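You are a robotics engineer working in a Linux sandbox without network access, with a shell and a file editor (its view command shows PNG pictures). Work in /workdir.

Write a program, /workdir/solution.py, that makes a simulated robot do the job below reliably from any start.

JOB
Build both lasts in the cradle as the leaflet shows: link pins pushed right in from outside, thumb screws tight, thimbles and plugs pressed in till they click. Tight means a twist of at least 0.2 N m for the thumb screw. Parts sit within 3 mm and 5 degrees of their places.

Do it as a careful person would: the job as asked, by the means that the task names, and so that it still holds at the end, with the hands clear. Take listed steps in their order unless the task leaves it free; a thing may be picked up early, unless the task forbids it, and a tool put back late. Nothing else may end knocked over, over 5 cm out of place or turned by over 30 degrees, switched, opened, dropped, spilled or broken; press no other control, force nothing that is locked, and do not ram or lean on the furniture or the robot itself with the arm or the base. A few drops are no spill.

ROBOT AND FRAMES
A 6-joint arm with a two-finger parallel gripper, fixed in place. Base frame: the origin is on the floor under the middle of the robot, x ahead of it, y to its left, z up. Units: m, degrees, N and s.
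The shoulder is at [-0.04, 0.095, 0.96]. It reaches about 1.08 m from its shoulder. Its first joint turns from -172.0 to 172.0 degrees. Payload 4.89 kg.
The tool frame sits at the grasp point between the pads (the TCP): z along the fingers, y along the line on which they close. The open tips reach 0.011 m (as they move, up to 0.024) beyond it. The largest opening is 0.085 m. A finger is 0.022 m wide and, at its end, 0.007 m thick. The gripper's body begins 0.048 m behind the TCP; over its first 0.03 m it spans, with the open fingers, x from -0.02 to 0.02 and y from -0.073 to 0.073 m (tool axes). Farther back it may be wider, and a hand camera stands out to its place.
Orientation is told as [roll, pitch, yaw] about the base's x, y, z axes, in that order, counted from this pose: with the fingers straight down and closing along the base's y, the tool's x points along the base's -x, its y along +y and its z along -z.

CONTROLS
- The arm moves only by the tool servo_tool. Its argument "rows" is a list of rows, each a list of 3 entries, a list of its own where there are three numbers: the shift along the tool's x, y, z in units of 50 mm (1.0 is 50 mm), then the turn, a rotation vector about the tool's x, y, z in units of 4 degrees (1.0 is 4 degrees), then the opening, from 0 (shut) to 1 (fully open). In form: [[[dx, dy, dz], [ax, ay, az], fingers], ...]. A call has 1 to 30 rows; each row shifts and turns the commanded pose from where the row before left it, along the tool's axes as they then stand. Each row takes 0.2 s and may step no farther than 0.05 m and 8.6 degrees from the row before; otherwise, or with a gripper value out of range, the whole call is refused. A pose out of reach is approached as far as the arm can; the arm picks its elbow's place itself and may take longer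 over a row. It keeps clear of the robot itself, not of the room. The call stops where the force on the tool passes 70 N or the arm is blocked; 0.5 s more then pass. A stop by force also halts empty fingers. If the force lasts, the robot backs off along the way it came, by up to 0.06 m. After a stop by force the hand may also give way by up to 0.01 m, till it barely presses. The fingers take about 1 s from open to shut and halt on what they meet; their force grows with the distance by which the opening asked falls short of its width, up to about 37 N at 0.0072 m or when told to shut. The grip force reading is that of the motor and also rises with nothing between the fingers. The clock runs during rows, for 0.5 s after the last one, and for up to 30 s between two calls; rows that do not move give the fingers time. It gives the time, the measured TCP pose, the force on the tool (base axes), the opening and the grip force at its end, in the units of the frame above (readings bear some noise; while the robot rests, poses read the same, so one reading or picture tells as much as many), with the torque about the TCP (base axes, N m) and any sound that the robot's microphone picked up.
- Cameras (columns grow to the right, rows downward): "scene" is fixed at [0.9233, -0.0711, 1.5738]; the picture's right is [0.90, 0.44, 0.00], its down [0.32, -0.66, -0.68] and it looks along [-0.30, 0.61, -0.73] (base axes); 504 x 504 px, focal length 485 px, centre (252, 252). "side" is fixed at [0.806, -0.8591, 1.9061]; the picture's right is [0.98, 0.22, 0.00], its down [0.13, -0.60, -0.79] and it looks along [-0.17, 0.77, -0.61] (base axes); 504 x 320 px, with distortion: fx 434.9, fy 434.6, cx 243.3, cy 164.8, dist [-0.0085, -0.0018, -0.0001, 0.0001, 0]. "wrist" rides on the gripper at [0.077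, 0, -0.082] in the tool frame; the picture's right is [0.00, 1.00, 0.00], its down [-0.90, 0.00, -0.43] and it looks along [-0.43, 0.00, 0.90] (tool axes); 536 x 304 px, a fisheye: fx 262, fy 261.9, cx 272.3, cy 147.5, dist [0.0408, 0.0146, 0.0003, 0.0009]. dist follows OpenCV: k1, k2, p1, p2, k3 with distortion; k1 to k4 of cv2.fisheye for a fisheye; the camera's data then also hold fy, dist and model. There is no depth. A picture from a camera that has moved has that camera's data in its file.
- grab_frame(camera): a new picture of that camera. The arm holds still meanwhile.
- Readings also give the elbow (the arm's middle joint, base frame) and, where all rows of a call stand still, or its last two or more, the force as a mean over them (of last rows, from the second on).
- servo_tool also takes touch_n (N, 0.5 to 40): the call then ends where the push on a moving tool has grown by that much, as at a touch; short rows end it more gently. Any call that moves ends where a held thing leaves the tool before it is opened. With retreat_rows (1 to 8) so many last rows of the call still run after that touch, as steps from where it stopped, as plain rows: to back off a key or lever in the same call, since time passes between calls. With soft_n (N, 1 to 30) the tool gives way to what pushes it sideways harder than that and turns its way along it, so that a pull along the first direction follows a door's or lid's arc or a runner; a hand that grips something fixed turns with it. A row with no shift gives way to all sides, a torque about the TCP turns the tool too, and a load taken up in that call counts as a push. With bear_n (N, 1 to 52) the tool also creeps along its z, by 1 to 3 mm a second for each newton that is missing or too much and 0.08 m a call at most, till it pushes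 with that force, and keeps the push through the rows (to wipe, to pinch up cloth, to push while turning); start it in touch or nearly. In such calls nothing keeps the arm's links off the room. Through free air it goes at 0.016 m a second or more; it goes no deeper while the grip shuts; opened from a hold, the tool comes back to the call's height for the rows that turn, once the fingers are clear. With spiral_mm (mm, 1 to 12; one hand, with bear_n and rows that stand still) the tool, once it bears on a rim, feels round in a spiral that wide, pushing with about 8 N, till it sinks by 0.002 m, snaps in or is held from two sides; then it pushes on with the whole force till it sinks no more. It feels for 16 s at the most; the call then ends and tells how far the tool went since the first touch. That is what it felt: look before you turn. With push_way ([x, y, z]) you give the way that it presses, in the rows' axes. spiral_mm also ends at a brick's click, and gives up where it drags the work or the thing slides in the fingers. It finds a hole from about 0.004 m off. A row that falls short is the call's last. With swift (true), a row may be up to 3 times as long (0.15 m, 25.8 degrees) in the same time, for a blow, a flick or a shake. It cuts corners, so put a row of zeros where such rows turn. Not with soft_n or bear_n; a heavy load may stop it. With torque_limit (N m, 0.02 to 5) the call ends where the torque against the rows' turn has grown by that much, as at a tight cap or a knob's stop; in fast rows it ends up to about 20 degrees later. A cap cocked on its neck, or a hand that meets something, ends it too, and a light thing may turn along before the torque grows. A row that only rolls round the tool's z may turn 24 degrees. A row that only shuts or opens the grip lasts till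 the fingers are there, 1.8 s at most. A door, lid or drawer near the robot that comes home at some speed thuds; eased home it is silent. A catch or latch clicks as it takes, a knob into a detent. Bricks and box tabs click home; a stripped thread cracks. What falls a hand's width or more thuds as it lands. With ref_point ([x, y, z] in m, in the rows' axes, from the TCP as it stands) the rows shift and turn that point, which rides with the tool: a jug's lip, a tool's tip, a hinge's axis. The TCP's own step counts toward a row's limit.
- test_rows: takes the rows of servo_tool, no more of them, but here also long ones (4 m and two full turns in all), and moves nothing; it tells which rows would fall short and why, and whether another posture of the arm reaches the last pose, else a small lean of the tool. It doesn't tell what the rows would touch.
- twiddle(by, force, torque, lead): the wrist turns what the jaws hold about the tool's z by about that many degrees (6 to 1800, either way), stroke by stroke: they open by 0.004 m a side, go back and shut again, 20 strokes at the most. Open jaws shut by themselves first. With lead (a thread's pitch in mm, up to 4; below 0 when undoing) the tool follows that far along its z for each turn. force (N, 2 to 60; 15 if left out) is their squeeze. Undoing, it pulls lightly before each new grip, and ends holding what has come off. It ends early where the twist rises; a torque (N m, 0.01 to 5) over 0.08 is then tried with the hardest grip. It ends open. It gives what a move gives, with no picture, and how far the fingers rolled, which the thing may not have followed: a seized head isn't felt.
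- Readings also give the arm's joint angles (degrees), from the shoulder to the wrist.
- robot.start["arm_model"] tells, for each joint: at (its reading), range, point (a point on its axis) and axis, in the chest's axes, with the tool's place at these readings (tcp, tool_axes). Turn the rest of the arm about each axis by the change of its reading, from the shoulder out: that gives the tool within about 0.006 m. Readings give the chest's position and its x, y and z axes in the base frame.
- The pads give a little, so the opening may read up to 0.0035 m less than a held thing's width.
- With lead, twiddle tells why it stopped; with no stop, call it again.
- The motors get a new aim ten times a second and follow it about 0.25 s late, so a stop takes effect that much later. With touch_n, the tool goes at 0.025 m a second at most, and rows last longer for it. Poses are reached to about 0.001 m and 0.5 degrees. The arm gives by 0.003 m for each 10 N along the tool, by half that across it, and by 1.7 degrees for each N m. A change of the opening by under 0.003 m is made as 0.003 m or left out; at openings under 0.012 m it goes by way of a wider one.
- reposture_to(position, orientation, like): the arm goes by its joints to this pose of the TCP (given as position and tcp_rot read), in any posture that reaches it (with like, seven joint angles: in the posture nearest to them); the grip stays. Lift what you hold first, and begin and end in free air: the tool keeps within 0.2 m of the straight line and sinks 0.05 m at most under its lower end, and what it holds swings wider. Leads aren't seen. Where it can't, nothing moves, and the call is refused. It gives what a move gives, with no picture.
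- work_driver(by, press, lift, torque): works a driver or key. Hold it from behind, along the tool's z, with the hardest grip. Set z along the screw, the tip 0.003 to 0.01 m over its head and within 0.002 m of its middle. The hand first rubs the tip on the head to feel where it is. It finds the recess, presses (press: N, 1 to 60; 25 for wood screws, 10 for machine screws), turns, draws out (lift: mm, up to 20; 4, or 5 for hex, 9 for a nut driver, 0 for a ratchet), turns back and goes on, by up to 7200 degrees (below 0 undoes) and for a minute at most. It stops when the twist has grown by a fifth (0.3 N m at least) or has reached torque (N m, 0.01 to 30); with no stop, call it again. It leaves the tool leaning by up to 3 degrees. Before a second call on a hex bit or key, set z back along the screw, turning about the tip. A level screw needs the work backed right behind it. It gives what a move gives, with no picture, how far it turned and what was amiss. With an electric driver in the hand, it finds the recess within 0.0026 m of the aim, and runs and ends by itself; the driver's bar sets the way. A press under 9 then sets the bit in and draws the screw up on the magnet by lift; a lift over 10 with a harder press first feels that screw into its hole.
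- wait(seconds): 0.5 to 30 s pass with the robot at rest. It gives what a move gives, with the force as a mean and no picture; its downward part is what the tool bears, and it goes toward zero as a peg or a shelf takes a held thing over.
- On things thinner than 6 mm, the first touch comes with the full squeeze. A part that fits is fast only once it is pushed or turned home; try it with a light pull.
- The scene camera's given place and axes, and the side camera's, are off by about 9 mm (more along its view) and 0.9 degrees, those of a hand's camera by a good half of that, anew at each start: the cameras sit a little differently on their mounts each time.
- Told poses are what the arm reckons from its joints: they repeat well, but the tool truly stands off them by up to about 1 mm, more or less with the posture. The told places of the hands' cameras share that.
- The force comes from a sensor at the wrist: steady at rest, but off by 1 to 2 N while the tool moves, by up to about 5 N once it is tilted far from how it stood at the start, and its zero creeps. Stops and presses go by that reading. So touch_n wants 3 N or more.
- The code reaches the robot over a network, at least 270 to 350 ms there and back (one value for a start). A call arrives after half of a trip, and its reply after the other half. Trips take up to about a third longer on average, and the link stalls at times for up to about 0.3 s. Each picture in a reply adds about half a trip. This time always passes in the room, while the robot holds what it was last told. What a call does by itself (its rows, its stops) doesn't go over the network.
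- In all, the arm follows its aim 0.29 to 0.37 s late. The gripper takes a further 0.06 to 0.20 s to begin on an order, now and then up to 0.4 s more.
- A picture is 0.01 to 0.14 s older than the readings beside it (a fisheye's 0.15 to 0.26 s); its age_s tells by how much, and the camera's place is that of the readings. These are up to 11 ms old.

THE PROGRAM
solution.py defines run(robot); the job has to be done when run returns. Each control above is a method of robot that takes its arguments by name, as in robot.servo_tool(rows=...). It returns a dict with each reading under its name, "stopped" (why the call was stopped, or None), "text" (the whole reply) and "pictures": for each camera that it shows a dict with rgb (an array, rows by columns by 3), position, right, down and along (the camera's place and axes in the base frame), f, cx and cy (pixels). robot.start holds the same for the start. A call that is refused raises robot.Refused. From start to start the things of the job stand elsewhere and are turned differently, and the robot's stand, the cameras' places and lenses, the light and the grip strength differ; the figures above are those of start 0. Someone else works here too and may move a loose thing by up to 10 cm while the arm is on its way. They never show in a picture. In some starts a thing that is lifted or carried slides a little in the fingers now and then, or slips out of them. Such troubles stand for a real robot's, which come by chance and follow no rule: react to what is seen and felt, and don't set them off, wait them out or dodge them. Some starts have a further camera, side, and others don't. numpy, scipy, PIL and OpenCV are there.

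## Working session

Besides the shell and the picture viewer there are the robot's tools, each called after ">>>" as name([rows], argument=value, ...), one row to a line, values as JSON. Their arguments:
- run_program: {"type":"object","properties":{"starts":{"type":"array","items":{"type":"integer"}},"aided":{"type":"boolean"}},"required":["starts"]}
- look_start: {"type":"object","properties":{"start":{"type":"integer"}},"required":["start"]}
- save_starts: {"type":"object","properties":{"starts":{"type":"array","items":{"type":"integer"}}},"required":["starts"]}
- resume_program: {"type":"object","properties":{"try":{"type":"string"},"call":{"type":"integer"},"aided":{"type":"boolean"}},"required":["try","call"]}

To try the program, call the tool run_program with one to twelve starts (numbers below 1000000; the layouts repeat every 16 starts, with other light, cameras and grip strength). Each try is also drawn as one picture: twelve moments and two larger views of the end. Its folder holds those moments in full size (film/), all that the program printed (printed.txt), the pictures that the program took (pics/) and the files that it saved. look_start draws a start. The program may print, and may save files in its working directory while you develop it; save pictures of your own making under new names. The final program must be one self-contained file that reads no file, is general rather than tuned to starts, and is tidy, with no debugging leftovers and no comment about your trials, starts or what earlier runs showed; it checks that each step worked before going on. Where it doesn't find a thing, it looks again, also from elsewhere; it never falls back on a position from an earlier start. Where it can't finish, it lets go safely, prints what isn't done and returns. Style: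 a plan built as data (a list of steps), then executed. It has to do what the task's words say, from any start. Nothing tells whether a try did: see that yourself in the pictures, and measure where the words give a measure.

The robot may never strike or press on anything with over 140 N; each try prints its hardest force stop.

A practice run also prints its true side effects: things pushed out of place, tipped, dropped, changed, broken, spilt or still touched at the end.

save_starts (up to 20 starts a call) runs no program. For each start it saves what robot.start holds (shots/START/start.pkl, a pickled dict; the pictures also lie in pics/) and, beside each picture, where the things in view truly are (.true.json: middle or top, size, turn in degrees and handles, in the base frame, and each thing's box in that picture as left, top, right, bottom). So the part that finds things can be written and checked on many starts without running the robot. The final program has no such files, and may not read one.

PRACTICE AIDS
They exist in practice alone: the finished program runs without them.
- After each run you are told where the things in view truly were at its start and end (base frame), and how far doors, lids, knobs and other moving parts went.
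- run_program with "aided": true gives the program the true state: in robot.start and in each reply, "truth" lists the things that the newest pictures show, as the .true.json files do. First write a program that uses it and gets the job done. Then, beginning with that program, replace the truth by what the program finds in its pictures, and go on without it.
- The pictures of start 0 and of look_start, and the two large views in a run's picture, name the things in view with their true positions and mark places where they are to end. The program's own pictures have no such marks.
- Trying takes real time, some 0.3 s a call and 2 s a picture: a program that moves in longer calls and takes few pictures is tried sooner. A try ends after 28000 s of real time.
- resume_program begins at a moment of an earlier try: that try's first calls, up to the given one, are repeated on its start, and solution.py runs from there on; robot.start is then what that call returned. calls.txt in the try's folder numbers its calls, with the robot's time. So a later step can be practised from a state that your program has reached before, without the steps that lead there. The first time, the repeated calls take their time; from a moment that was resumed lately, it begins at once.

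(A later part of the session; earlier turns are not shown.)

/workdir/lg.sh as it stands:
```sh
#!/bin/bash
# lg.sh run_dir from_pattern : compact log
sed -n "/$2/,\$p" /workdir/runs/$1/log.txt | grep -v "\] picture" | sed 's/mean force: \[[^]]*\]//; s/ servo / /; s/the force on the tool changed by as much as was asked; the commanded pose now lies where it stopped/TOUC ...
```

```bash
cd /workdir && ./lg.sh 030_start28 "STEP 9" | head -100
```

```text
== STEP 9 [158] push in the right front pin
 [159] 413s 20 p=[680.2,119.1,890.6] r=[0.1,0.1,54.7] F=[0.2,0.4,-0.1] o=24.0 g=0.1 
 fit inspect tray v=[-0.3 0. 0. 0. 0. 0.2] s=0.96 n=104 at [ -98.3 -411. 10.1] 
 TAKE link pin at [-135,-416,26] w=13.5 cost=-100 lean=0 err [ 0.4 -0.4 -0.1] 90.0 tilt 90
 [161] 419s 23 {'touch_n': 6} p=[679.8,119.5,791.0] r=[0.1,0.1,55.1] F=[-0.1,-0.3,0.1] o=24.0 g=0.1 
 [162] 421s 1 p=[679.8,119.6,791.0] r=[0.1,0.1,55.1] F=[0.1,0.1,0.1] o=13.2 g=28.4 
 [163] 428s 30 p=[606.9,415.4,799.9] r=[-0.2,0.2,135.3] F=[0.2,-0.1,-0.5] o=13.2 g=28.4 
 HELD link pin [164] truth-belief in tool [0.9 0.1 0.8] tilt 88
 [165] 430s 3 p=[602.6,419.4,799.9] r=[-0.2,0.2,135.3] F=[0.3,0.2,-0.4] o=13.2 g=28.7 
 lined [ 0.3 0.5 -0.4 -0.2 0.1 0.1]
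 [166] 432s 30 {'touch_n': 5} p=[597.2,424.2,800.5] r=[-0.2,0.2,135.3] F=[0.0,-0.3,-0.3] o=13.2 g=28.8 row 8: TOUCH2
 [167] 456s 3 {'bear_n': 7,'spiral_mm': 4,'push_way': [-1.0,-0.0,-0.0]} p=[565.1,462.8,807.6] r=[-3.5,0.3,135.6] F=[-3.3,-13.6,1.5] o=13.2 g=29.0 / the tool went since the first touch: [0.0003,0.0056,0.0068]
 [168] 461s 22 p=[607.2,426.3,808.0] r=[-4.2,0.0,135.3] F=[0.1,0.1,-0.8] o=13.2 g=28.9 
 [169] 463s 4 p=[607.2,426.3,808.0] r=[-4.2,0.0,135.3] F=[0.0,0.0,-0.5] o=13.2 g=28.7 
 [170] 465s 4 p=[603.6,419.7,801.0] r=[0.2,0.2,135.3] F=[0.3,0.4,-0.5] o=13.2 g=28.8 
 [171] 466s 3 p=[603.5,419.9,799.7] r=[0.2,0.2,135.3] F=[0.5,0.3,-0.6] o=13.2 g=28.9 
 [172] 468s 3 p=[603.2,419.3,800.7] r=[0.2,0.2,135.3] F=[0.0,0.1,-0.4] o=13.2 g=28.4 
 lined [-0.2 0.2 0.4 0.2 0.1 0.1]
 [173] 471s 30 {'touch_n': 5} p=[595.3,426.4,800.8] r=[0.2,0.3,135.3] F=[1.4,-1.3,-1.2] o=13.2 g=28.6 row 10: TOUCH2
 [174] 489s 3 {'bear_n': 7,'spiral_mm': 6,'push_way': [-1.0,-0.0,-0.01]} p=[576.9,446.8,807.9] r=[1.6,-2.1,135.1] F=[2.6,-2.4,-1.4] o=13.2 g=29.2 / the tool went since the first touch: [-0.0184,0.0204,0.0069] / row 3: it sank and 
 [175] 493s 15 p=[603.8,419.7,808.2] r=[1.6,-2.2,135.2] F=[-0.2,0.1,-0.8] o=13.2 g=29.1 
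TROUBLE [175] the link pin does not go in
 letgo link pin [0. 0. 0. 0. 0. 0.] at [-9,-122,44]
 [176] 496s 1 p=[603.8,419.7,808.2] r=[1.6,-2.2,135.2] F=[0.1,0.2,0.0] o=24.0 g=0.0 
 [177] 498s 6 p=[605.8,419.5,896.5] r=[1.6,-2.2,135.2] F=[-0.1,-0.1,-0.5] o=24.0 g=0.1 
 [178] 500s 3 p=[605.7,419.5,896.3] r=[1.6,-2.2,135.2] F=[0.4,0.4,-0.7] o=24.0 g=0.0 
 SURVEY 178 {'link pin': 1}
 [179] 505s 19 p=[273.9,709.5,1021.1] r=[0.1,10.0,69.9] F=[0.7,0.8,-0.3] o=85.3 g=0.1 
 [181] 510s 15 p=[251.1,734.1,1020.6] r=[-0.2,10.0,19.9] F=[0.2,-0.1,-0.2] o=85.3 g=0.1 
 [183] 514s 16 p=[429.7,464.5,1021.4] r=[0.0,10.0,45.1] F=[0.3,0.3,-0.5] o=85.3 g=0.0 
 [185] 519s 16 p=[698.5,285.2,1021.3] r=[0.0,10.0,70.1] F=[0.2,0.8,-0.3] o=85.3 g=0.0 
 [187] 524s 15 p=[674.3,309.8,1021.5] r=[-0.1,10.0,19.8] F=[0.2,-0.2,-0.1] o=85.3 g=0.0 
 [189] 531s 21 p=[539.5,506.5,899.1] r=[0.1,-5.1,-80.1] F=[0.8,0.0,-0.6] o=85.3 g=0.1 
 [191] 536s 16 p=[504.2,492.6,896.4] r=[-0.3,-12.0,-20.2] F=[1.1,-0.3,-0.4] o=85.3 g=0.0 
 [193] 541s 17 p=[509.9,445.0,896.5] r=[-0.1,-15.1,44.7] F=[0.6,-0.4,-0.4] o=85.3 g=0.0 
 [195] 545s 14 p=[567.6,502.1,897.6] r=[-0.2,25.0,44.8] F=[0.1,1.0,-0.6] o=85.3 g=0.1 
 [197] 550s 18 p=[558.0,439.0,896.4] r=[0.0,-11.8,109.9] F=[-0.8,0.2,-0.5] o=85.3 g=0.1 
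 [199] 555s 16 p=[571.6,472.7,899.0] r=[0.0,-5.0,169.7] F=[0.1,-0.2,-0.6] o=85.3 g=0.0 
 guess link pin near [-9,-71,35] views 6 best 0.12 at [-14,-90,21] 6s
 guess link pin near [-14,-90,21] views 4 best 0.33 at [-15,-105,9] 1s
 LYING link pin s=0.51 n=59 at [-10,-68,35] z-axis [-0.01 -0.01 1. ] err [51.9 -5.1 31.2] 89.8 tilt 100
 [201] 572s 30 p=[589.0,456.1,895.7] r=[-3.2,-2.6,-41.1] F=[0.5,0.1,-0.5] o=85.3 g=0.1 
 [202] 575s 10 p=[591.5,453.0,895.1] r=[0.2,-5.2,-80.0] F=[0.6,-0.1,-0.9] o=85.3 g=0.1 
 [204] 580s 16 p=[557.0,439.6,895.6] r=[0.2,-12.0,-20.4] F=[1.3,-0.5,-0.7] o=85.3 g=0.0 
 [206] 585s 17 p=[562.8,391.3,895.8] r=[-0.2,-15.2,44.8] F=[0.3,-1.0,-0.5] o=85.3 g=0.1 
 [208] 589s 14 p=[619.7,448.6,895.8] r=[-0.2,24.8,44.6] F=[0.1,0.7,-0.9] o=85.3 g=0.0 
 [210] 594s 18 p=[610.7,385.0,895.3] r=[0.0,-12.1,109.9] F=[-0.1,-0.1,0.1] o=85.3 g=0.0 
 [212] 599s 16 p=[623.9,420.2,894.9] r=[0.1,-4.9,169.6] F=[0.1,-0.1,-0.3] o=85.3 g=0.0 
 guess link pin near [-10,-145,3] views 6 best 0.42 at [-13,-122,1] 7s
 guess link pin near [-13,-122,1] views 6 best 0.41 at [-13,-122,1] 1s
 LYING link pin s=0.66 n=204 at [-13,-121,5] z-axis [ 0.13 -0.17 0.98] err [-0.7 0. 0.9] 92.1 tilt 100
 [214] 614s 24 p=[462.3,580.5,866.7] r=[0.1,14.9,44.8] F=[0.4,0.3,-0.5] o=60.5 g=0.0 
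 fit measure left forepart v=[-0.1 -0.2 0. 0. 0. 0. ] s=0.83 n=184 at [-27.2 59.7 -0.1] err [-0.3 -1.4 0.6] -0.2 tilt 0
 fit measure heel part v=[ 0.1 -0.2 0. 0. 0. -0. ] s=0.87 n=147 at [-28.9 59.5 -0.5] err [ 0.6 -0.4 0.6] -0.6 tilt 0
 [216] 618s 11 p=[546.7,495.9,867.0] r=[0.1,14.9,44.8] F=[0.4,0.4,-0.3] o=60.5 g=0.1 
 fit measure right forepart v=[ 3.9 1.3 0. 0. 0. -1.7] s=0.86 n=203 at [-23. -57.1 -1.4] err [-0.6 -0.4 0.6] -0.5 tilt 0
 fit measure heel part v=[0.3 0.1 0. 0. 0. 3.4] s=0.85 n=154 at [-27. -57.2 3.4] err [ 0.9 -0.1 0.6] -0.7 tilt 0
 TAKE link pin at [-13,-121,5] w=13.5 cost=-89 lean=4 err [-0.7 0.1 0.9] 92.1 tilt 100
 [218] 624s 21 p=[603.8,416.9,894.7] r=[-0.1,-3.9,139.2] F=[0.3,0.0,0.0] o=24.3 g=0.1 
 [219] 631s 29 {'touch_n': 6} p=[600.8,419.3,766.4] r=[-0.1,-3.9,139.2] F=[0.6,0.0,-0.2] o=24.3 g=0.0 
 [220] 632s 1 p=[600.8,419.3,766.4] r=[-0.1,-3.9,139.2] F=[0.6,0.1,-0.5] o=13.2 g=28.8 
 [221] 636s 15 p=[660.3,346.6,781.9] r=[0.0,13.3,134.9] F=[1.2,-0.3,-0.9] o=13.2 g=29.1 
 [222] 640s 15 {'touch_n': 4} p=[660.4,346.2,767.7] r=[-0.1,13.3,134.9] F=[1.4,0.1,0.3] o=13.2 g=29.1 row 12: TOUCH2
 letgo link pin [-0. -0.1 -0.3 -0.1 0.1 0. ] at [-20,-220,-3]
 [223] 641s 1 p=[660.3,346.2,767.7] r=[0.0,13.3,134.9] F=[1.7,-0.1,-0.6] o=24.3 g=0.0 
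 [224] 644s 8 p=[652.7,353.2,896.2] r=[0.0,13.3,134.9] F=[1.4,-0.5,-1.3] o=24.3 g=0.1 
 [225] 652s 30 p=[637.3,392.4,895.6] r=[0.1,-5.0,-80.2] F=[0.8,-0.2,-0.7] o=85.3 g=0.0 
 [226] 654s 5 p=[637.4,392.4,895.6] r=[0.1,-5.0,-80.1] F=[0.7,-0.5,-0.8] o=85.3 g=0.1 
 [228] 658s 16 p=[603.3,379.3,895.9] r=[-0.1,-11.8,-20.1] F=[1.4,-0.4,-0.6] o=85.3 g=0.0 
 [230] 663s 17 p=[608.4,331.7,896.1] r=[0.1,-14.9,44.7] F=[0.7,-0.5,-0.5] o=85.3 g=0.1 
 [232] 668s 14 p=[665.9,388.6,896.5] r=[0.1,25.3,44.7] F=[0.3,0.7,-0.7] o=85.3 g=0.1 
 [234] 673s 18 p=[656.4,325.5,895.4] r=[0.1,-11.9,110.1] F=[0.0,-0.2,-0.4] o=85.3 g=0.2 
 [236] 678s 16 p=[669.2,359.4,894.7] r=[0.0,-5.2,169.9] F=[0.2,0.0,-0.6] o=85.3 g=0.0 
 guess link pin near [-20,-220,-3] views 6 best 0.44 at [-18,-220,-6] 6s
 guess link pin near [-18,-220,-6] views 6 best 0.43 at [-20,-220,-4] 1s
 LYING link pin s=0.70 n=213 at [-20,-220,-3] z-axis [-0.17 -0.05 0.98] err [-1.3 0.2 0.3] 89.4 tilt 85
 TAKE link pin at [-20,-220,-3] w=13.5 cost=-97 lean=5 err [-1.3 0.2 0.3] 89.4 tilt 85
 [238] 689s 11 p=[660.5,346.1,894.9] r=[0.2,5.0,135.5] F=[1.4,0.1,-0.7] o=23.5 g=0.0 
 [239] 696s 29 {'touch_n': 6} p=[663.5,343.4,768.2] r=[0.2,5.0,135.5] F=[0.8,-0.3,-0.5] o=23.5 g=0.1 
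 [240] 698s 1 p=[663.5,343.4,768.2] r=[0.2,5.0,135.5] F=[0.5,-0.2,-0.1] o=13.2 g=28.5 
 [241] 702s 15 p=[607.0,416.6,803.8] r=[0.0,-0.1,133.5] F=[0.8,-0.3,-0.4] o=13.2 g=29.2 
 HELD link pin [242] truth-belief in tool [-1. -0.1 -0.2] tilt 90
 [243] 704s 3 p=[603.1,421.5,803.7] r=[0.0,-0.1,133.5] F=[0.3,-0.4,-0.4] o=13.2 g=29.1 
 [244] 705s 3 p=[603.2,421.4,802.4] r=[0.0,-0.1,133.5] F=[0.5,-0.5,-0.8] o=13.2 g=29.1 
 [245] 707s 3 p=[602.6,420.7,803.4] r=[0.0,-0.1,133.5] F=[0.4,-0.3,-1.3] o=13.2 g=28.8 
 lined [-1. 0.5 0.3 -0. -0.1 -0. ]
 [246] 714s 30 {'touch_n': 5} p=[571.5,453.3,803.4] r=[-0.1,-0.1,133.4] F=[1.8,0.0,-0.5] o=13.2 g=28.7 
 [247] 716s 9 {'touch_n': 5} p=[567.4,457.8,803.5] r=[0.0,0.0,133.4] F=[2.0,-0.9,-0.3] o=13.2 g=28.9 row 7: TOUCH2
 letgo link pin [-1.9 0.5 0.3 -0. -0. -0.1] at [-6,-68,35]
 [248] 718s 1 p=[567.4,457.9,803.5] r=[0.0,0.2,133.4] F=[0.7,-0.4,-0.4] o=24.3 g=0.0 
 [249] 720s 6 p=[567.0,457.5,894.0] r=[0.0,0.2,133.4] F=[0.3,-0.3,-0.4] o=24.3 g=0.0 
 [250] 726s 20 p=[546.6,496.0,867.0] r=[0.1,15.1,44.8] F=[0.2,0.5,-0.1] o=60.5 g=0.0 
 fit measure right forepart v=[ 0. 0.1 0. 0. 0. -0.1] s=0.85 n=194 at [-23. -57. -1.4] err [ 0.1 -1. 0.6] -0.6 tilt 0
 fit measure heel part v=[0. 0. 0. 0. 0. 0.1] s=0.87 n=158 at [-27. -57.1 3.6] err [ 0.9 -0.1 0.6] -0.6 tilt 0
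 [252] 729s 9 p=[539.3,478.2,832.2] r=[0.0,0.1,44.8] F=[0.5,0.0,-0.1] o=84.5 g=0.0 
 [253] 733s 14 {'touch_n': 5} p=[539.3,478.2,797.5] r=[0.0,0.1,44.8] F=[0.4,-0.1,0.0] o=84.5 g=0.1 
 [254] 739s 1 p=[538.6,478.5,798.3] r=[0.1,0.0,45.1] F=[-1.9,0.2,2.6] o=68.9 g=11.5 
 [255] 742s 11 {'touch_n': 10} p=[536.9,475.7,798.0] r=[0.0,-0.1,45.0] F=[1.7,2.2,2.6] o=68.3 g=10.6 
 [256] 744s 1 p=[535.3,475.0,796.8] r=[0.0,-0.1,45.0] F=[0.6,-0.4,-0.2] o=84.0 g=0.1 
 [257] 747s 10 p=[545.8,495.8,866.4] r=[0.1,15.1,45.0] F=[0.6,0.5,-0.2] o=59.9 g=0.1 
```

```bash
cd /workdir && cat src/g_handling.py src/h_job.py src/i_run.py
```

```text
# ---------------------------------------------------------------- taking and placing

class Handler(Finder):
    """Takes things up, carries them and puts them in."""

    def __init__(self, hand):
        super().__init__(hand)
        self.grip, self.width, self.seen_in_hand = None, None, None

    def lose(self, thing, seat=None):
        """Forgets where a thing is, so that the next survey looks for it: first in this seat."""
        how = HANDLING[thing.kind]
        self.things.remove(thing)
        self.lost_at = thing.middle
        if seat is not None and thing.kind not in WOODEN:
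            outs = np.arange(how.short, how.lead - 5, 7) if how.way[0] else (0, how.short)
            self.lost_in = [(thing.kind, seat @ frame(-np.array(how.way) * out * MM)) for out in outs]

    def inspect(self, thing):
        """Goes over a thing and measures where it lies."""
        how = HANDLING[thing.kind]
        if thing.unsure:
            result = self.examine(thing.kind, thing.middle, self.others(thing), [thing.T])
            if not result:
                self.lose(thing)
                raise Trouble(f"the {thing.kind} is not where it was put")
            thing.T, thing.unsure = result.T, False
        if not (thing.tray or stands(thing.kind, thing.T)):
            return
        tool = thing.T @ from_above(*how.hold, how.width)
        if abs(last_joint(tool)) > 160:
            tool = tool @ frame(yaw=180)
        self.travel(pulled_in(shifted(tool, 0.1 * Z)), how.opening * MM)
        view = self.hand.look()
        if thing.tray:
            result = locate(thing.tray.shape, thing.tray.T, [view], (5, 5, 0, 0, 0, 3), 5)
            self.place_tray(thing.tray, result.T)
        else:
            result = locate(thing.shape, shifted(thing.T, Z * (self.top[2, 3] - thing.T[2, 3])), [view])
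            thing.T = result.T
        if result.support < 0.6:
            raise Trouble(f"the {thing.kind} is not where it was")

    def miss(self, thing, tool, what):
        """Backs off from a grip that has failed."""
        self.hand.go(tool @ mm(z=-45), step=0.01)
        self.misses.append(tool)
        self.lose(thing)
        raise Trouble(f"the fingers {what} the {thing.kind}")

    def take(self, thing, grip):
        hand, tool = self.hand, thing.T @ grip.T
        near = tool @ mm(z=-45)
        if norm(offset(hand.aim, near)[3:]) > 10 or norm((near - hand.aim)[:2, 3]) > 0.02:
            self.travel(self.raised(near), grip.opening * MM)
        if not hand.go(near, tool, opening=grip.opening * MM, step=0.005, touch_n=6):
            if norm(offset(hand.pose, tool)[:3]) > 3:
                self.miss(thing, tool, "met something on their way to")
            hand.shift(Z * (0.5 * MM + tip_reach(grip.width * MM) - tip_reach(grip.opening * MM)))
        hand.grip(0)
        if abs(hand.opening / MM - grip.width) > (8 if thing.kind in WOODEN else 3):
            hand.grip(grip.opening * MM)
            self.miss(thing, tool, "did not close on")
        # The pads centre the thing and square it up.
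        self.in_hand = nudge(offset(hand.pose, tool) * (1, 0, 1, 0, 1, 0)) @ inv(grip.T)
        self.held, self.grip, self.width, self.seen_in_hand, thing.tray = thing, grip, hand.opening, None, None
        if grip.usual and stands(thing.kind, thing.T):
            view = hand.look()
            self.in_hand = inv(hand.pose) @ locate(thing.shape, thing.T, [view], (2, 2, 0, 0, 0, 0.3), 6).T
            self.seen_in_hand = inv(hand.pose) @ locate(thing.shape, self.load, [view], (8, 3, 8, 3, 8, 3), 6).T

    def holding(self):
        return not self.hand.slipped and self.hand.opening > self.width - 4 * MM

    def check_hold(self):
        if not self.holding():
            raise Trouble(f"the {self.held.kind} slipped out of the fingers")

    def watch_load(self, view):
        """Follows a held wooden part if it has slid in the fingers."""
        self.check_hold()
        if self.seen_in_hand is not None:
            result = locate(self.held.shape, self.hand.pose @ self.seen_in_hand, [view], (8, 3, 8, 3, 8, 3), 16)
            if result.support > 0.5 and np.abs(result.values).max() > 1.3:
                seen = inv(self.hand.pose) @ result.T
                self.in_hand, self.seen_in_hand = seen @ inv(self.seen_in_hand) @ self.in_hand, seen

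    @staticmethod
    def to_go(kind, T, seat):
        """How far the tip of a thing at T is before its place in a seat, and how far beside the way in, in mm."""
        tip, way = np.array(HANDLING[kind].tip) * MM, seat[:3, :3] @ HANDLING[kind].way
        miss = (apply(seat, tip) - apply(T, tip)) / MM
        return miss @ way, norm(np.cross(miss, way))

    def entered(self, kind, T, seat):
        """Whether a piece of hardware at T is part of the way into a seat."""
        how, (left, beside) = HANDLING[kind], self.to_go(kind, T, seat)
        askew = angle(T[:3, :3] @ how.way, seat[:3, :3] @ how.way)
        return kind not in WOODEN and left < how.lead - 6 and beside < 4 and askew < 8

    def line_up(self, T, way):
        """Brings the held thing to T, its tip as true across the way in as the arm can."""
        hand, tip = self.hand, np.array(HANDLING[self.held.kind].tip) * MM
        hand.go(T @ inv(self.in_hand), step=0.01)
        for _ in range(2):
            self.check_hold()
            miss = apply(T, tip) - apply(self.load, tip)
            miss -= way * (miss @ way)
            if np.abs(miss).max() < 0.5 * MM:
                break
            hand.shift(miss)

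    def put_in(self, seat):
        """Slides the held thing into its seat, feeling round for it if it stops short."""
        hand, kind = self.hand, self.held.kind
        how = HANDLING[kind]
        way = seat[:3, :3] @ how.way
        before = shifted(seat, -way * how.lead * MM)
        if how.aside and not hand.go(before @ mm(how.aside) @ inv(self.in_hand), step=0.005, touch_n=5):
            raise Trouble(f"the {kind} met something on its way down")
        for spiral in (4, 6):
            if not self.entered(kind, self.load, seat):
                self.line_up(before, way)
            hand.shift(way * (self.to_go(kind, self.load, seat)[0] - how.short + 2.5) * MM, step=0.0015, touch_n=5)
            self.check_hold()
            if self.to_go(kind, self.load, seat)[0] < how.short + 2.5:
                return
            if kind in WOODEN and locate(self.held.shape, seat, [hand.look()], (2, 2, 0, 0, 0, 1), 5).support > 0.7:
                return  # it has slid down in the fingers
            hand.go(rest=3, bear_n=7, spiral_mm=spiral, push_way=(way @ hand.pose[:3, :3]).tolist())
            self.check_hold()
            left, beside = self.to_go(kind, self.load, seat)
            if left < how.short + how.slack and beside < spiral + 2:
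                return
            hand.shift(-way * max(how.lead - left, 3) * MM, step=0.003)
        raise Trouble(f"the {kind} does not go in")

    def let_go(self, T):
        hand, thing, self.held = self.hand, self.held, None
        thing.T = T
        hand.grip(self.grip.opening * MM)
        away = hand.aim @ mm(z=-45)
        hand.go(away, self.raised(away), step=0.025)
        return thing

    def set_down(self, spot):
        self.carry(shifted(spot, CARRY_HEIGHT * Z))
        self.hand.shift(-(CARRY_HEIGHT + 0.005) * Z, step=0.0015, touch_n=4)
        self.check_hold()
        thing = self.let_go(spot)
        thing.unsure = not stands(thing.kind, spot)

    def make_room(self, thing, seat):
        """Moves aside one of the loose parts that keep the fingers from a thing."""
        def gap(other):
            return np.linalg.norm(other.corners[:, None] - apply(thing.T, thing.shape.skin[::4]), axis=2).min()

        def no_help(other):
            return not detour(thing.kind, thing.T, seat, self.obstacles(thing, other), HANDLING[thing.kind].rests)

        near = [other for kind in HANDLING for other in self.loose(kind) if other is not thing and gap(other) < 0.06]
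        for other in sorted(near, key=lambda other: (no_help(other), other.kind == "thumb screw", gap(other))):
            self.inspect(other)
            move = detour(other.kind, other.T, None, self.obstacles(other), HANDLING[other.kind].rests)
            if move:
                other.T, grip, spot = move
                self.take(other, grip)
                thing.unsure = not (thing.tray or stands(thing.kind, thing.T))  # it may have leant on the other
                return self.set_down(spot)
        self.misses.append(frame(thing.middle))
        self.lose(thing)
        raise Trouble(f"the {thing.kind} can't be gripped where it lies")

    def fetch(self, kind, side, seat):
        """Takes up a loose thing so that it can go to a seat, and tells the frame that it is to have there."""
        thing = max(self.loose(kind), key=lambda thing: (not (thing.tray or stands(kind, thing.T)),
                                                         side * thing.middle @ self.cradle[:3, 1]))
        for _ in range(6):
            self.inspect(thing)
            room = self.obstacles(thing)
            ready = thing.tray or self.entered(kind, thing.T, seat) or well_placed(kind, thing.T)
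            direct = ready and direct_move(kind, thing.T, seat, room)
            move = direct or detour(kind, thing.T, seat, room, HANDLING[kind].rests)
            if not move:
                self.make_room(thing, seat)
                continue
            thing.T, grip, goal = move
            self.take(thing, grip)
            if direct:
                return goal
            self.set_down(goal)
        raise Trouble(f"the {kind} does not come to lie so that it can be built in")

    def free_hand(self, seat=None):
        """Sets down what the hand still holds, or notes that it has slipped, and lifts the hand clear."""
        hand, thing = self.hand, self.held
        if thing and self.holding():
            room = self.obstacles(thing)
            attitude = min(itertools.chain(UPRIGHT, *HANDLING[thing.kind].rests), key=lambda U: (U @ self.grip.T)[2, 2])
            for spot in free_spots(thing.kind, self.load, resting(thing.kind, attitude, room), room):
                if self.grip.has_room(spot, room):
                    return self.set_down(spot)
        if thing:
            self.let_go(self.load)
            self.lose(thing, seat if seat is not None and norm(offset(seat, thing.T)[:3]) < 75 else None)
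        hand.go(self.raised(hand.aim))


# ---------------------------------------------------------------- the job

SIDES = {LEFT: "left", RIGHT: "right"}
FOREPART = {side: f"{name} forepart" for side, name in SIDES.items()}
TWIST = 0.35  # N m, for the thumb screws
# Where a last is pinched: x, y (outwards) and z of the middle between the finger tips, and the width there, in mm.
PINCHES = {"joint": (0, 0, 44, 48), "front pin": (10, 7.3, 32, 68.5), "rear pin": (-10, 7, 32, 66),
           "toe": (100, -2.2, 23, 72.5), "heel": (-60, 0, 40, 50.5)}


class Builder(Handler):
    """The steps of the leaflet."""

    def __init__(self, hand):
        super().__init__(hand)
        self.bound_for, self.latest = None, None

    def part(self, kind, side):
        kind = FOREPART[side] if kind == "forepart" else kind
        return next((thing for thing in self.things if thing.side == side and thing.kind == kind), None)

    def nominal(self, side):
        return self.cradle @ mm(JOINT_X, side * LAST_Y)

    def joint(self, side):
        """The frame in the middle of the link plate's slot."""
        rear = apply(self.part("heel part", side).T, (-0.029, 0, 0))
        front = apply(self.part("forepart", side).T, (0.029, 0, 0))
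        return frame((rear + front) / 2, math.degrees(math.atan2(*(front - rear)[1::-1])))

    def seat(self, kind, side, host):
        """Where a thing belongs, going by the parts that are in."""
        if host is None:
            return self.nominal(side) @ mm(-0.5)
        base = self.joint(side) if host == "joint" else self.part(host, side).T
        if kind == "heel part":
            return self.nominal(side) @ mm(offset(self.nominal(side), base)[0] - 0.5)
        if kind == "link pin":
            x, y = (PIN_X, 40.5) if host == "forepart" else (-PIN_X, 39.5)
            return base @ mm(x, side * y, PIN_Z, yaw=-90 * side)
        return base @ {"link plate": mm(z=66), "cone block": mm(CONE_X, 0, SHELF_Z), "thumb screw": mm(SCREW_X, 0, 101),
                       "thimble": mm(THIMBLE_X, 0, 101), "plug": mm(PLUG_X, side * PLUG_Y, 51)}[kind]

    def measure(self, side, *views):
        """Refines the frames of a last's forepart and heel part, and gives those that don't show where they were."""
        covers = [thing.corners for thing in self.things
                  if thing.built and thing.kind not in ("heel part", *FOREPART.values())]
        if self.held:
            covers.append(apply(self.load, self.held.shape.corners))
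        views, unseen = [view.without(covers) for view in views], []
        for part in filter(None, (self.part("forepart", side), self.part("heel part", side))):
            result = locate(part.shape, part.T, views, (2, 2, 0, 0, 0, 1.5), 5)
            if result.count > 20 and result.support > 0.4:
                part.T = result.T
            else:
                unseen.append(part)
        return unseen

    def look_at_last(self, side):
        """Measures a last: by its slot, or by both of its ends once the cone block covers that."""
        views = []
        for x in (-45, 10) if self.part("cone block", side) else (10,):
            target = self.nominal(side) @ mm(x, 0, SHELF_Z)
            self.travel(vantage(target[:3, 3], 0.17, heading(target), 15), 0.06)
            views.append(self.hand.look())
        return self.measure(side, *views)

    def undo(self, thing, why):
        """Gives up a thing that has turned out not to be in its seat."""
        self.lose(thing, thing.T)
        raise Trouble(f"the {thing.kind} {why}")

    def build_in(self, side, kind, host=None):
        """Fetches a thing and puts it into its seat in a last; host is the part that the seat is in."""
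        kind = FOREPART[side] if kind == "forepart" else kind
        how, seat = HANDLING[kind], self.seat(kind, side, host)
        self.bound_for = seat
        turn = inv(seat) @ self.fetch(kind, side, seat)
        if not self.entered(kind, self.load, seat):
            hover = 52 if how.aside else how.lead + 6
            self.carry(seat @ mm(how.aside) @ frame(-np.array(how.way) * hover * MM) @ turn)
            view = self.hand.look()
            self.watch_load(view)
            if how.short:
                self.measure(side, view)
                seat = self.seat(kind, side, host)
        self.hand.clicks = 0
        self.put_in(seat @ turn)
        self.latest = thing = self.let_go(seat)
        thing.built, thing.side, self.misses = True, side, []
        if kind in WOODEN and thing in self.look_at_last(side):
            self.undo(thing, "is not in its place")

    def square_up(self, side, *places):
        """Pinches a last at some places. That brings it to the middle of its pegs and drives a pin right in."""
        hand = self.hand
        for place in places:
            self.look_at_last(side)
            x, y, z, width = PINCHES[place]
            pinched = self.part("forepart" if x > 0 else "heel part", side).T if x else self.joint(side)
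            ahead = offset(self.nominal(side), pinched)[0]
            tool = self.nominal(side) @ mm(ahead, side * y) @ from_above(x, z, width)
            wide = min((width + 15) * MM, FULL_OPENING)
            self.travel(shifted(tool, 0.035 * Z), wide)
            if not hand.go(tool, step=0.003, touch_n=5):
                raise Trouble(f"the fingers met something at the {place}")
            hand.grip((width - 5) * MM)
            felt = hand.opening / MM
            if abs(ahead) > 0.7:
                hand.shift(-ahead * MM * self.cradle[:3, 0], step=0.0005, touch_n=10)
            hand.grip(wide)
            if abs(felt - width) > 3:
                raise Trouble(f"the last measures {felt:.0f} mm at the {place} instead of {width:.0f}")
        self.look_at_last(side)

    def push_home(self, side, place):
        """Drives the pin that has just been set in right home."""
        try:
            self.square_up(side, place)
        except Trouble as trouble:
            self.undo(self.latest, f"is not right in: {trouble}")

    def tighten(self, side):
        """Turns the screw that has just been set in till it takes the twist."""
        hand, screw = self.hand, self.latest
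        self.travel(screw.T @ from_above(0, 25, 26), 0.038)
        rolled = 0
        for _ in range(5):
            down = min(rolled / 360 * THREAD_PITCH, 5)
            self.move(screw.T @ from_above(0, -5 - down, 26), opening=0.038, step=0.005)
            rolled += hand.twiddle(600, TWIST)
            if "torque asked for" in (hand.stopped or "") and rolled > 1000:
                return
        self.undo(screw, f"of the {SIDES[side]} last does not come tight")

    def press(self, side):
        """Presses the plug or thimble that has just been set in home, with the shut finger tips."""
        hand, thing = self.hand, self.latest
        top = thing.T @ from_above(0, 0, 0)
        self.travel(shifted(top, 0.03 * Z))
        hand.grip(0)
        for push in (28, 40):
            if hand.go(shifted(top, 0.004 * Z), step=0.002, touch_n=push):
                hand.shift(-0.019 * Z, step=0.001, touch_n=push)
            proud = (hand.pose[2, 3] - top[2, 3]) / MM
            hand.go(shifted(top, 0.03 * Z), step=0.01)
            if hand.clicks and abs(proud) < 3:
                return
        if abs(proud) > 1.5:
            self.undo(thing, f"of the {SIDES[side]} last does not click in")

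    def check_last(self, side):
        """Squares a last up, and checks that it stands in its place."""
        self.square_up(side, "heel", "toe", "rear pin", "front pin")
        for part in (self.part("forepart", side), self.part("heel part", side)):
            miss = offset(self.nominal(side) @ frame(part.shape.middle), part.T @ frame(part.shape.middle))
            shift, turn = norm(miss[:2]), norm(miss[3:])
            if shift > 2.8 or turn > 4:
                raise Trouble(f"the {part.kind} stands {shift:.1f} mm and {turn:.1f} degrees off its place")

    def recover(self):
        """Frees the hand, and looks anew where everything is."""
        self.free_hand(self.bound_for)
        if self.cradle is not None:
            self.survey()
            for side in (LEFT, RIGHT):
                if self.part("forepart", side):
                    self.look_at_last(side)


# ---------------------------------------------------------------- the plan

ATTEMPTS = 5

# The leaflet's steps. Each is done on the left last and then on the right one: (what it is for, its actions).
# An action is a method of Builder with the arguments that follow the side.
LEAFLET = [
    ("set in the {} forepart", [(Builder.build_in, "forepart")]),
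    ("set in the {} heel part", [(Builder.build_in, "heel part", "forepart"), (Builder.square_up, "joint")]),
    ("put in the {} link plate", [(Builder.build_in, "link plate", "joint"), (Builder.square_up, "joint")]),
    ("push in the {} front pin", [(Builder.build_in, "link pin", "forepart"), (Builder.push_home, "front pin")]),
    ("push in the {} rear pin", [(Builder.build_in, "link pin", "heel part"), (Builder.push_home, "rear pin")]),
    ("set on the {} cone block", [(Builder.build_in, "cone block", "joint")]),
    ("tighten the {} thumb screw", [(Builder.build_in, "thumb screw", "forepart"), (Builder.tighten,)]),
    ("press in the {} plug", [(Builder.build_in, "plug", "forepart"), (Builder.press,)]),
    ("press in the {} thimble", [(Builder.build_in, "thimble", "heel part"), (Builder.press,)]),
    ("square up the {} last", [(Builder.check_last,)]),
]


def make_plan():
    """All steps in their order, as (what it is for, [(action, arguments...), ...])."""
    plan = [("find the cradle", [(Builder.find_cradle,)]), ("find the parts", [(Builder.survey,)])]
    for (text, actions), (side, name) in itertools.product(LEAFLET, SIDES.items()):
        plan.append((text.format(name), [(action, side, *details) for action, *details in actions]))
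    return plan


def carry_out(builder, actions):
    """Does one step. After a trouble it looks again and goes on; from the top if the step's part is not in."""
    done, count = 0, sum(thing.built for thing in builder.things)
    for attempt in range(ATTEMPTS):
        try:
            if attempt:
                builder.recover()
            if sum(thing.built for thing in builder.things) == count:
                done = 0
            for action, *details in actions[done:]:
                action(builder, *details)
                done += 1
            return True
        except (Trouble, builder.hand.robot.Refused, ValueError, cv2.error) as trouble:
            print(f"Trouble: {trouble}")
    return False


def run(robot):
    builder, plan = Builder(Hand(robot)), make_plan()
    while plan and carry_out(builder, plan[0][1]):
        plan.pop(0)
    for _ in range(2):
        with contextlib.suppress(Trouble, robot.Refused):
            builder.free_hand()
            break
    print("Not done: " + "; ".join(text for text, _ in plan) if plan else "Both lasts are built.")
```

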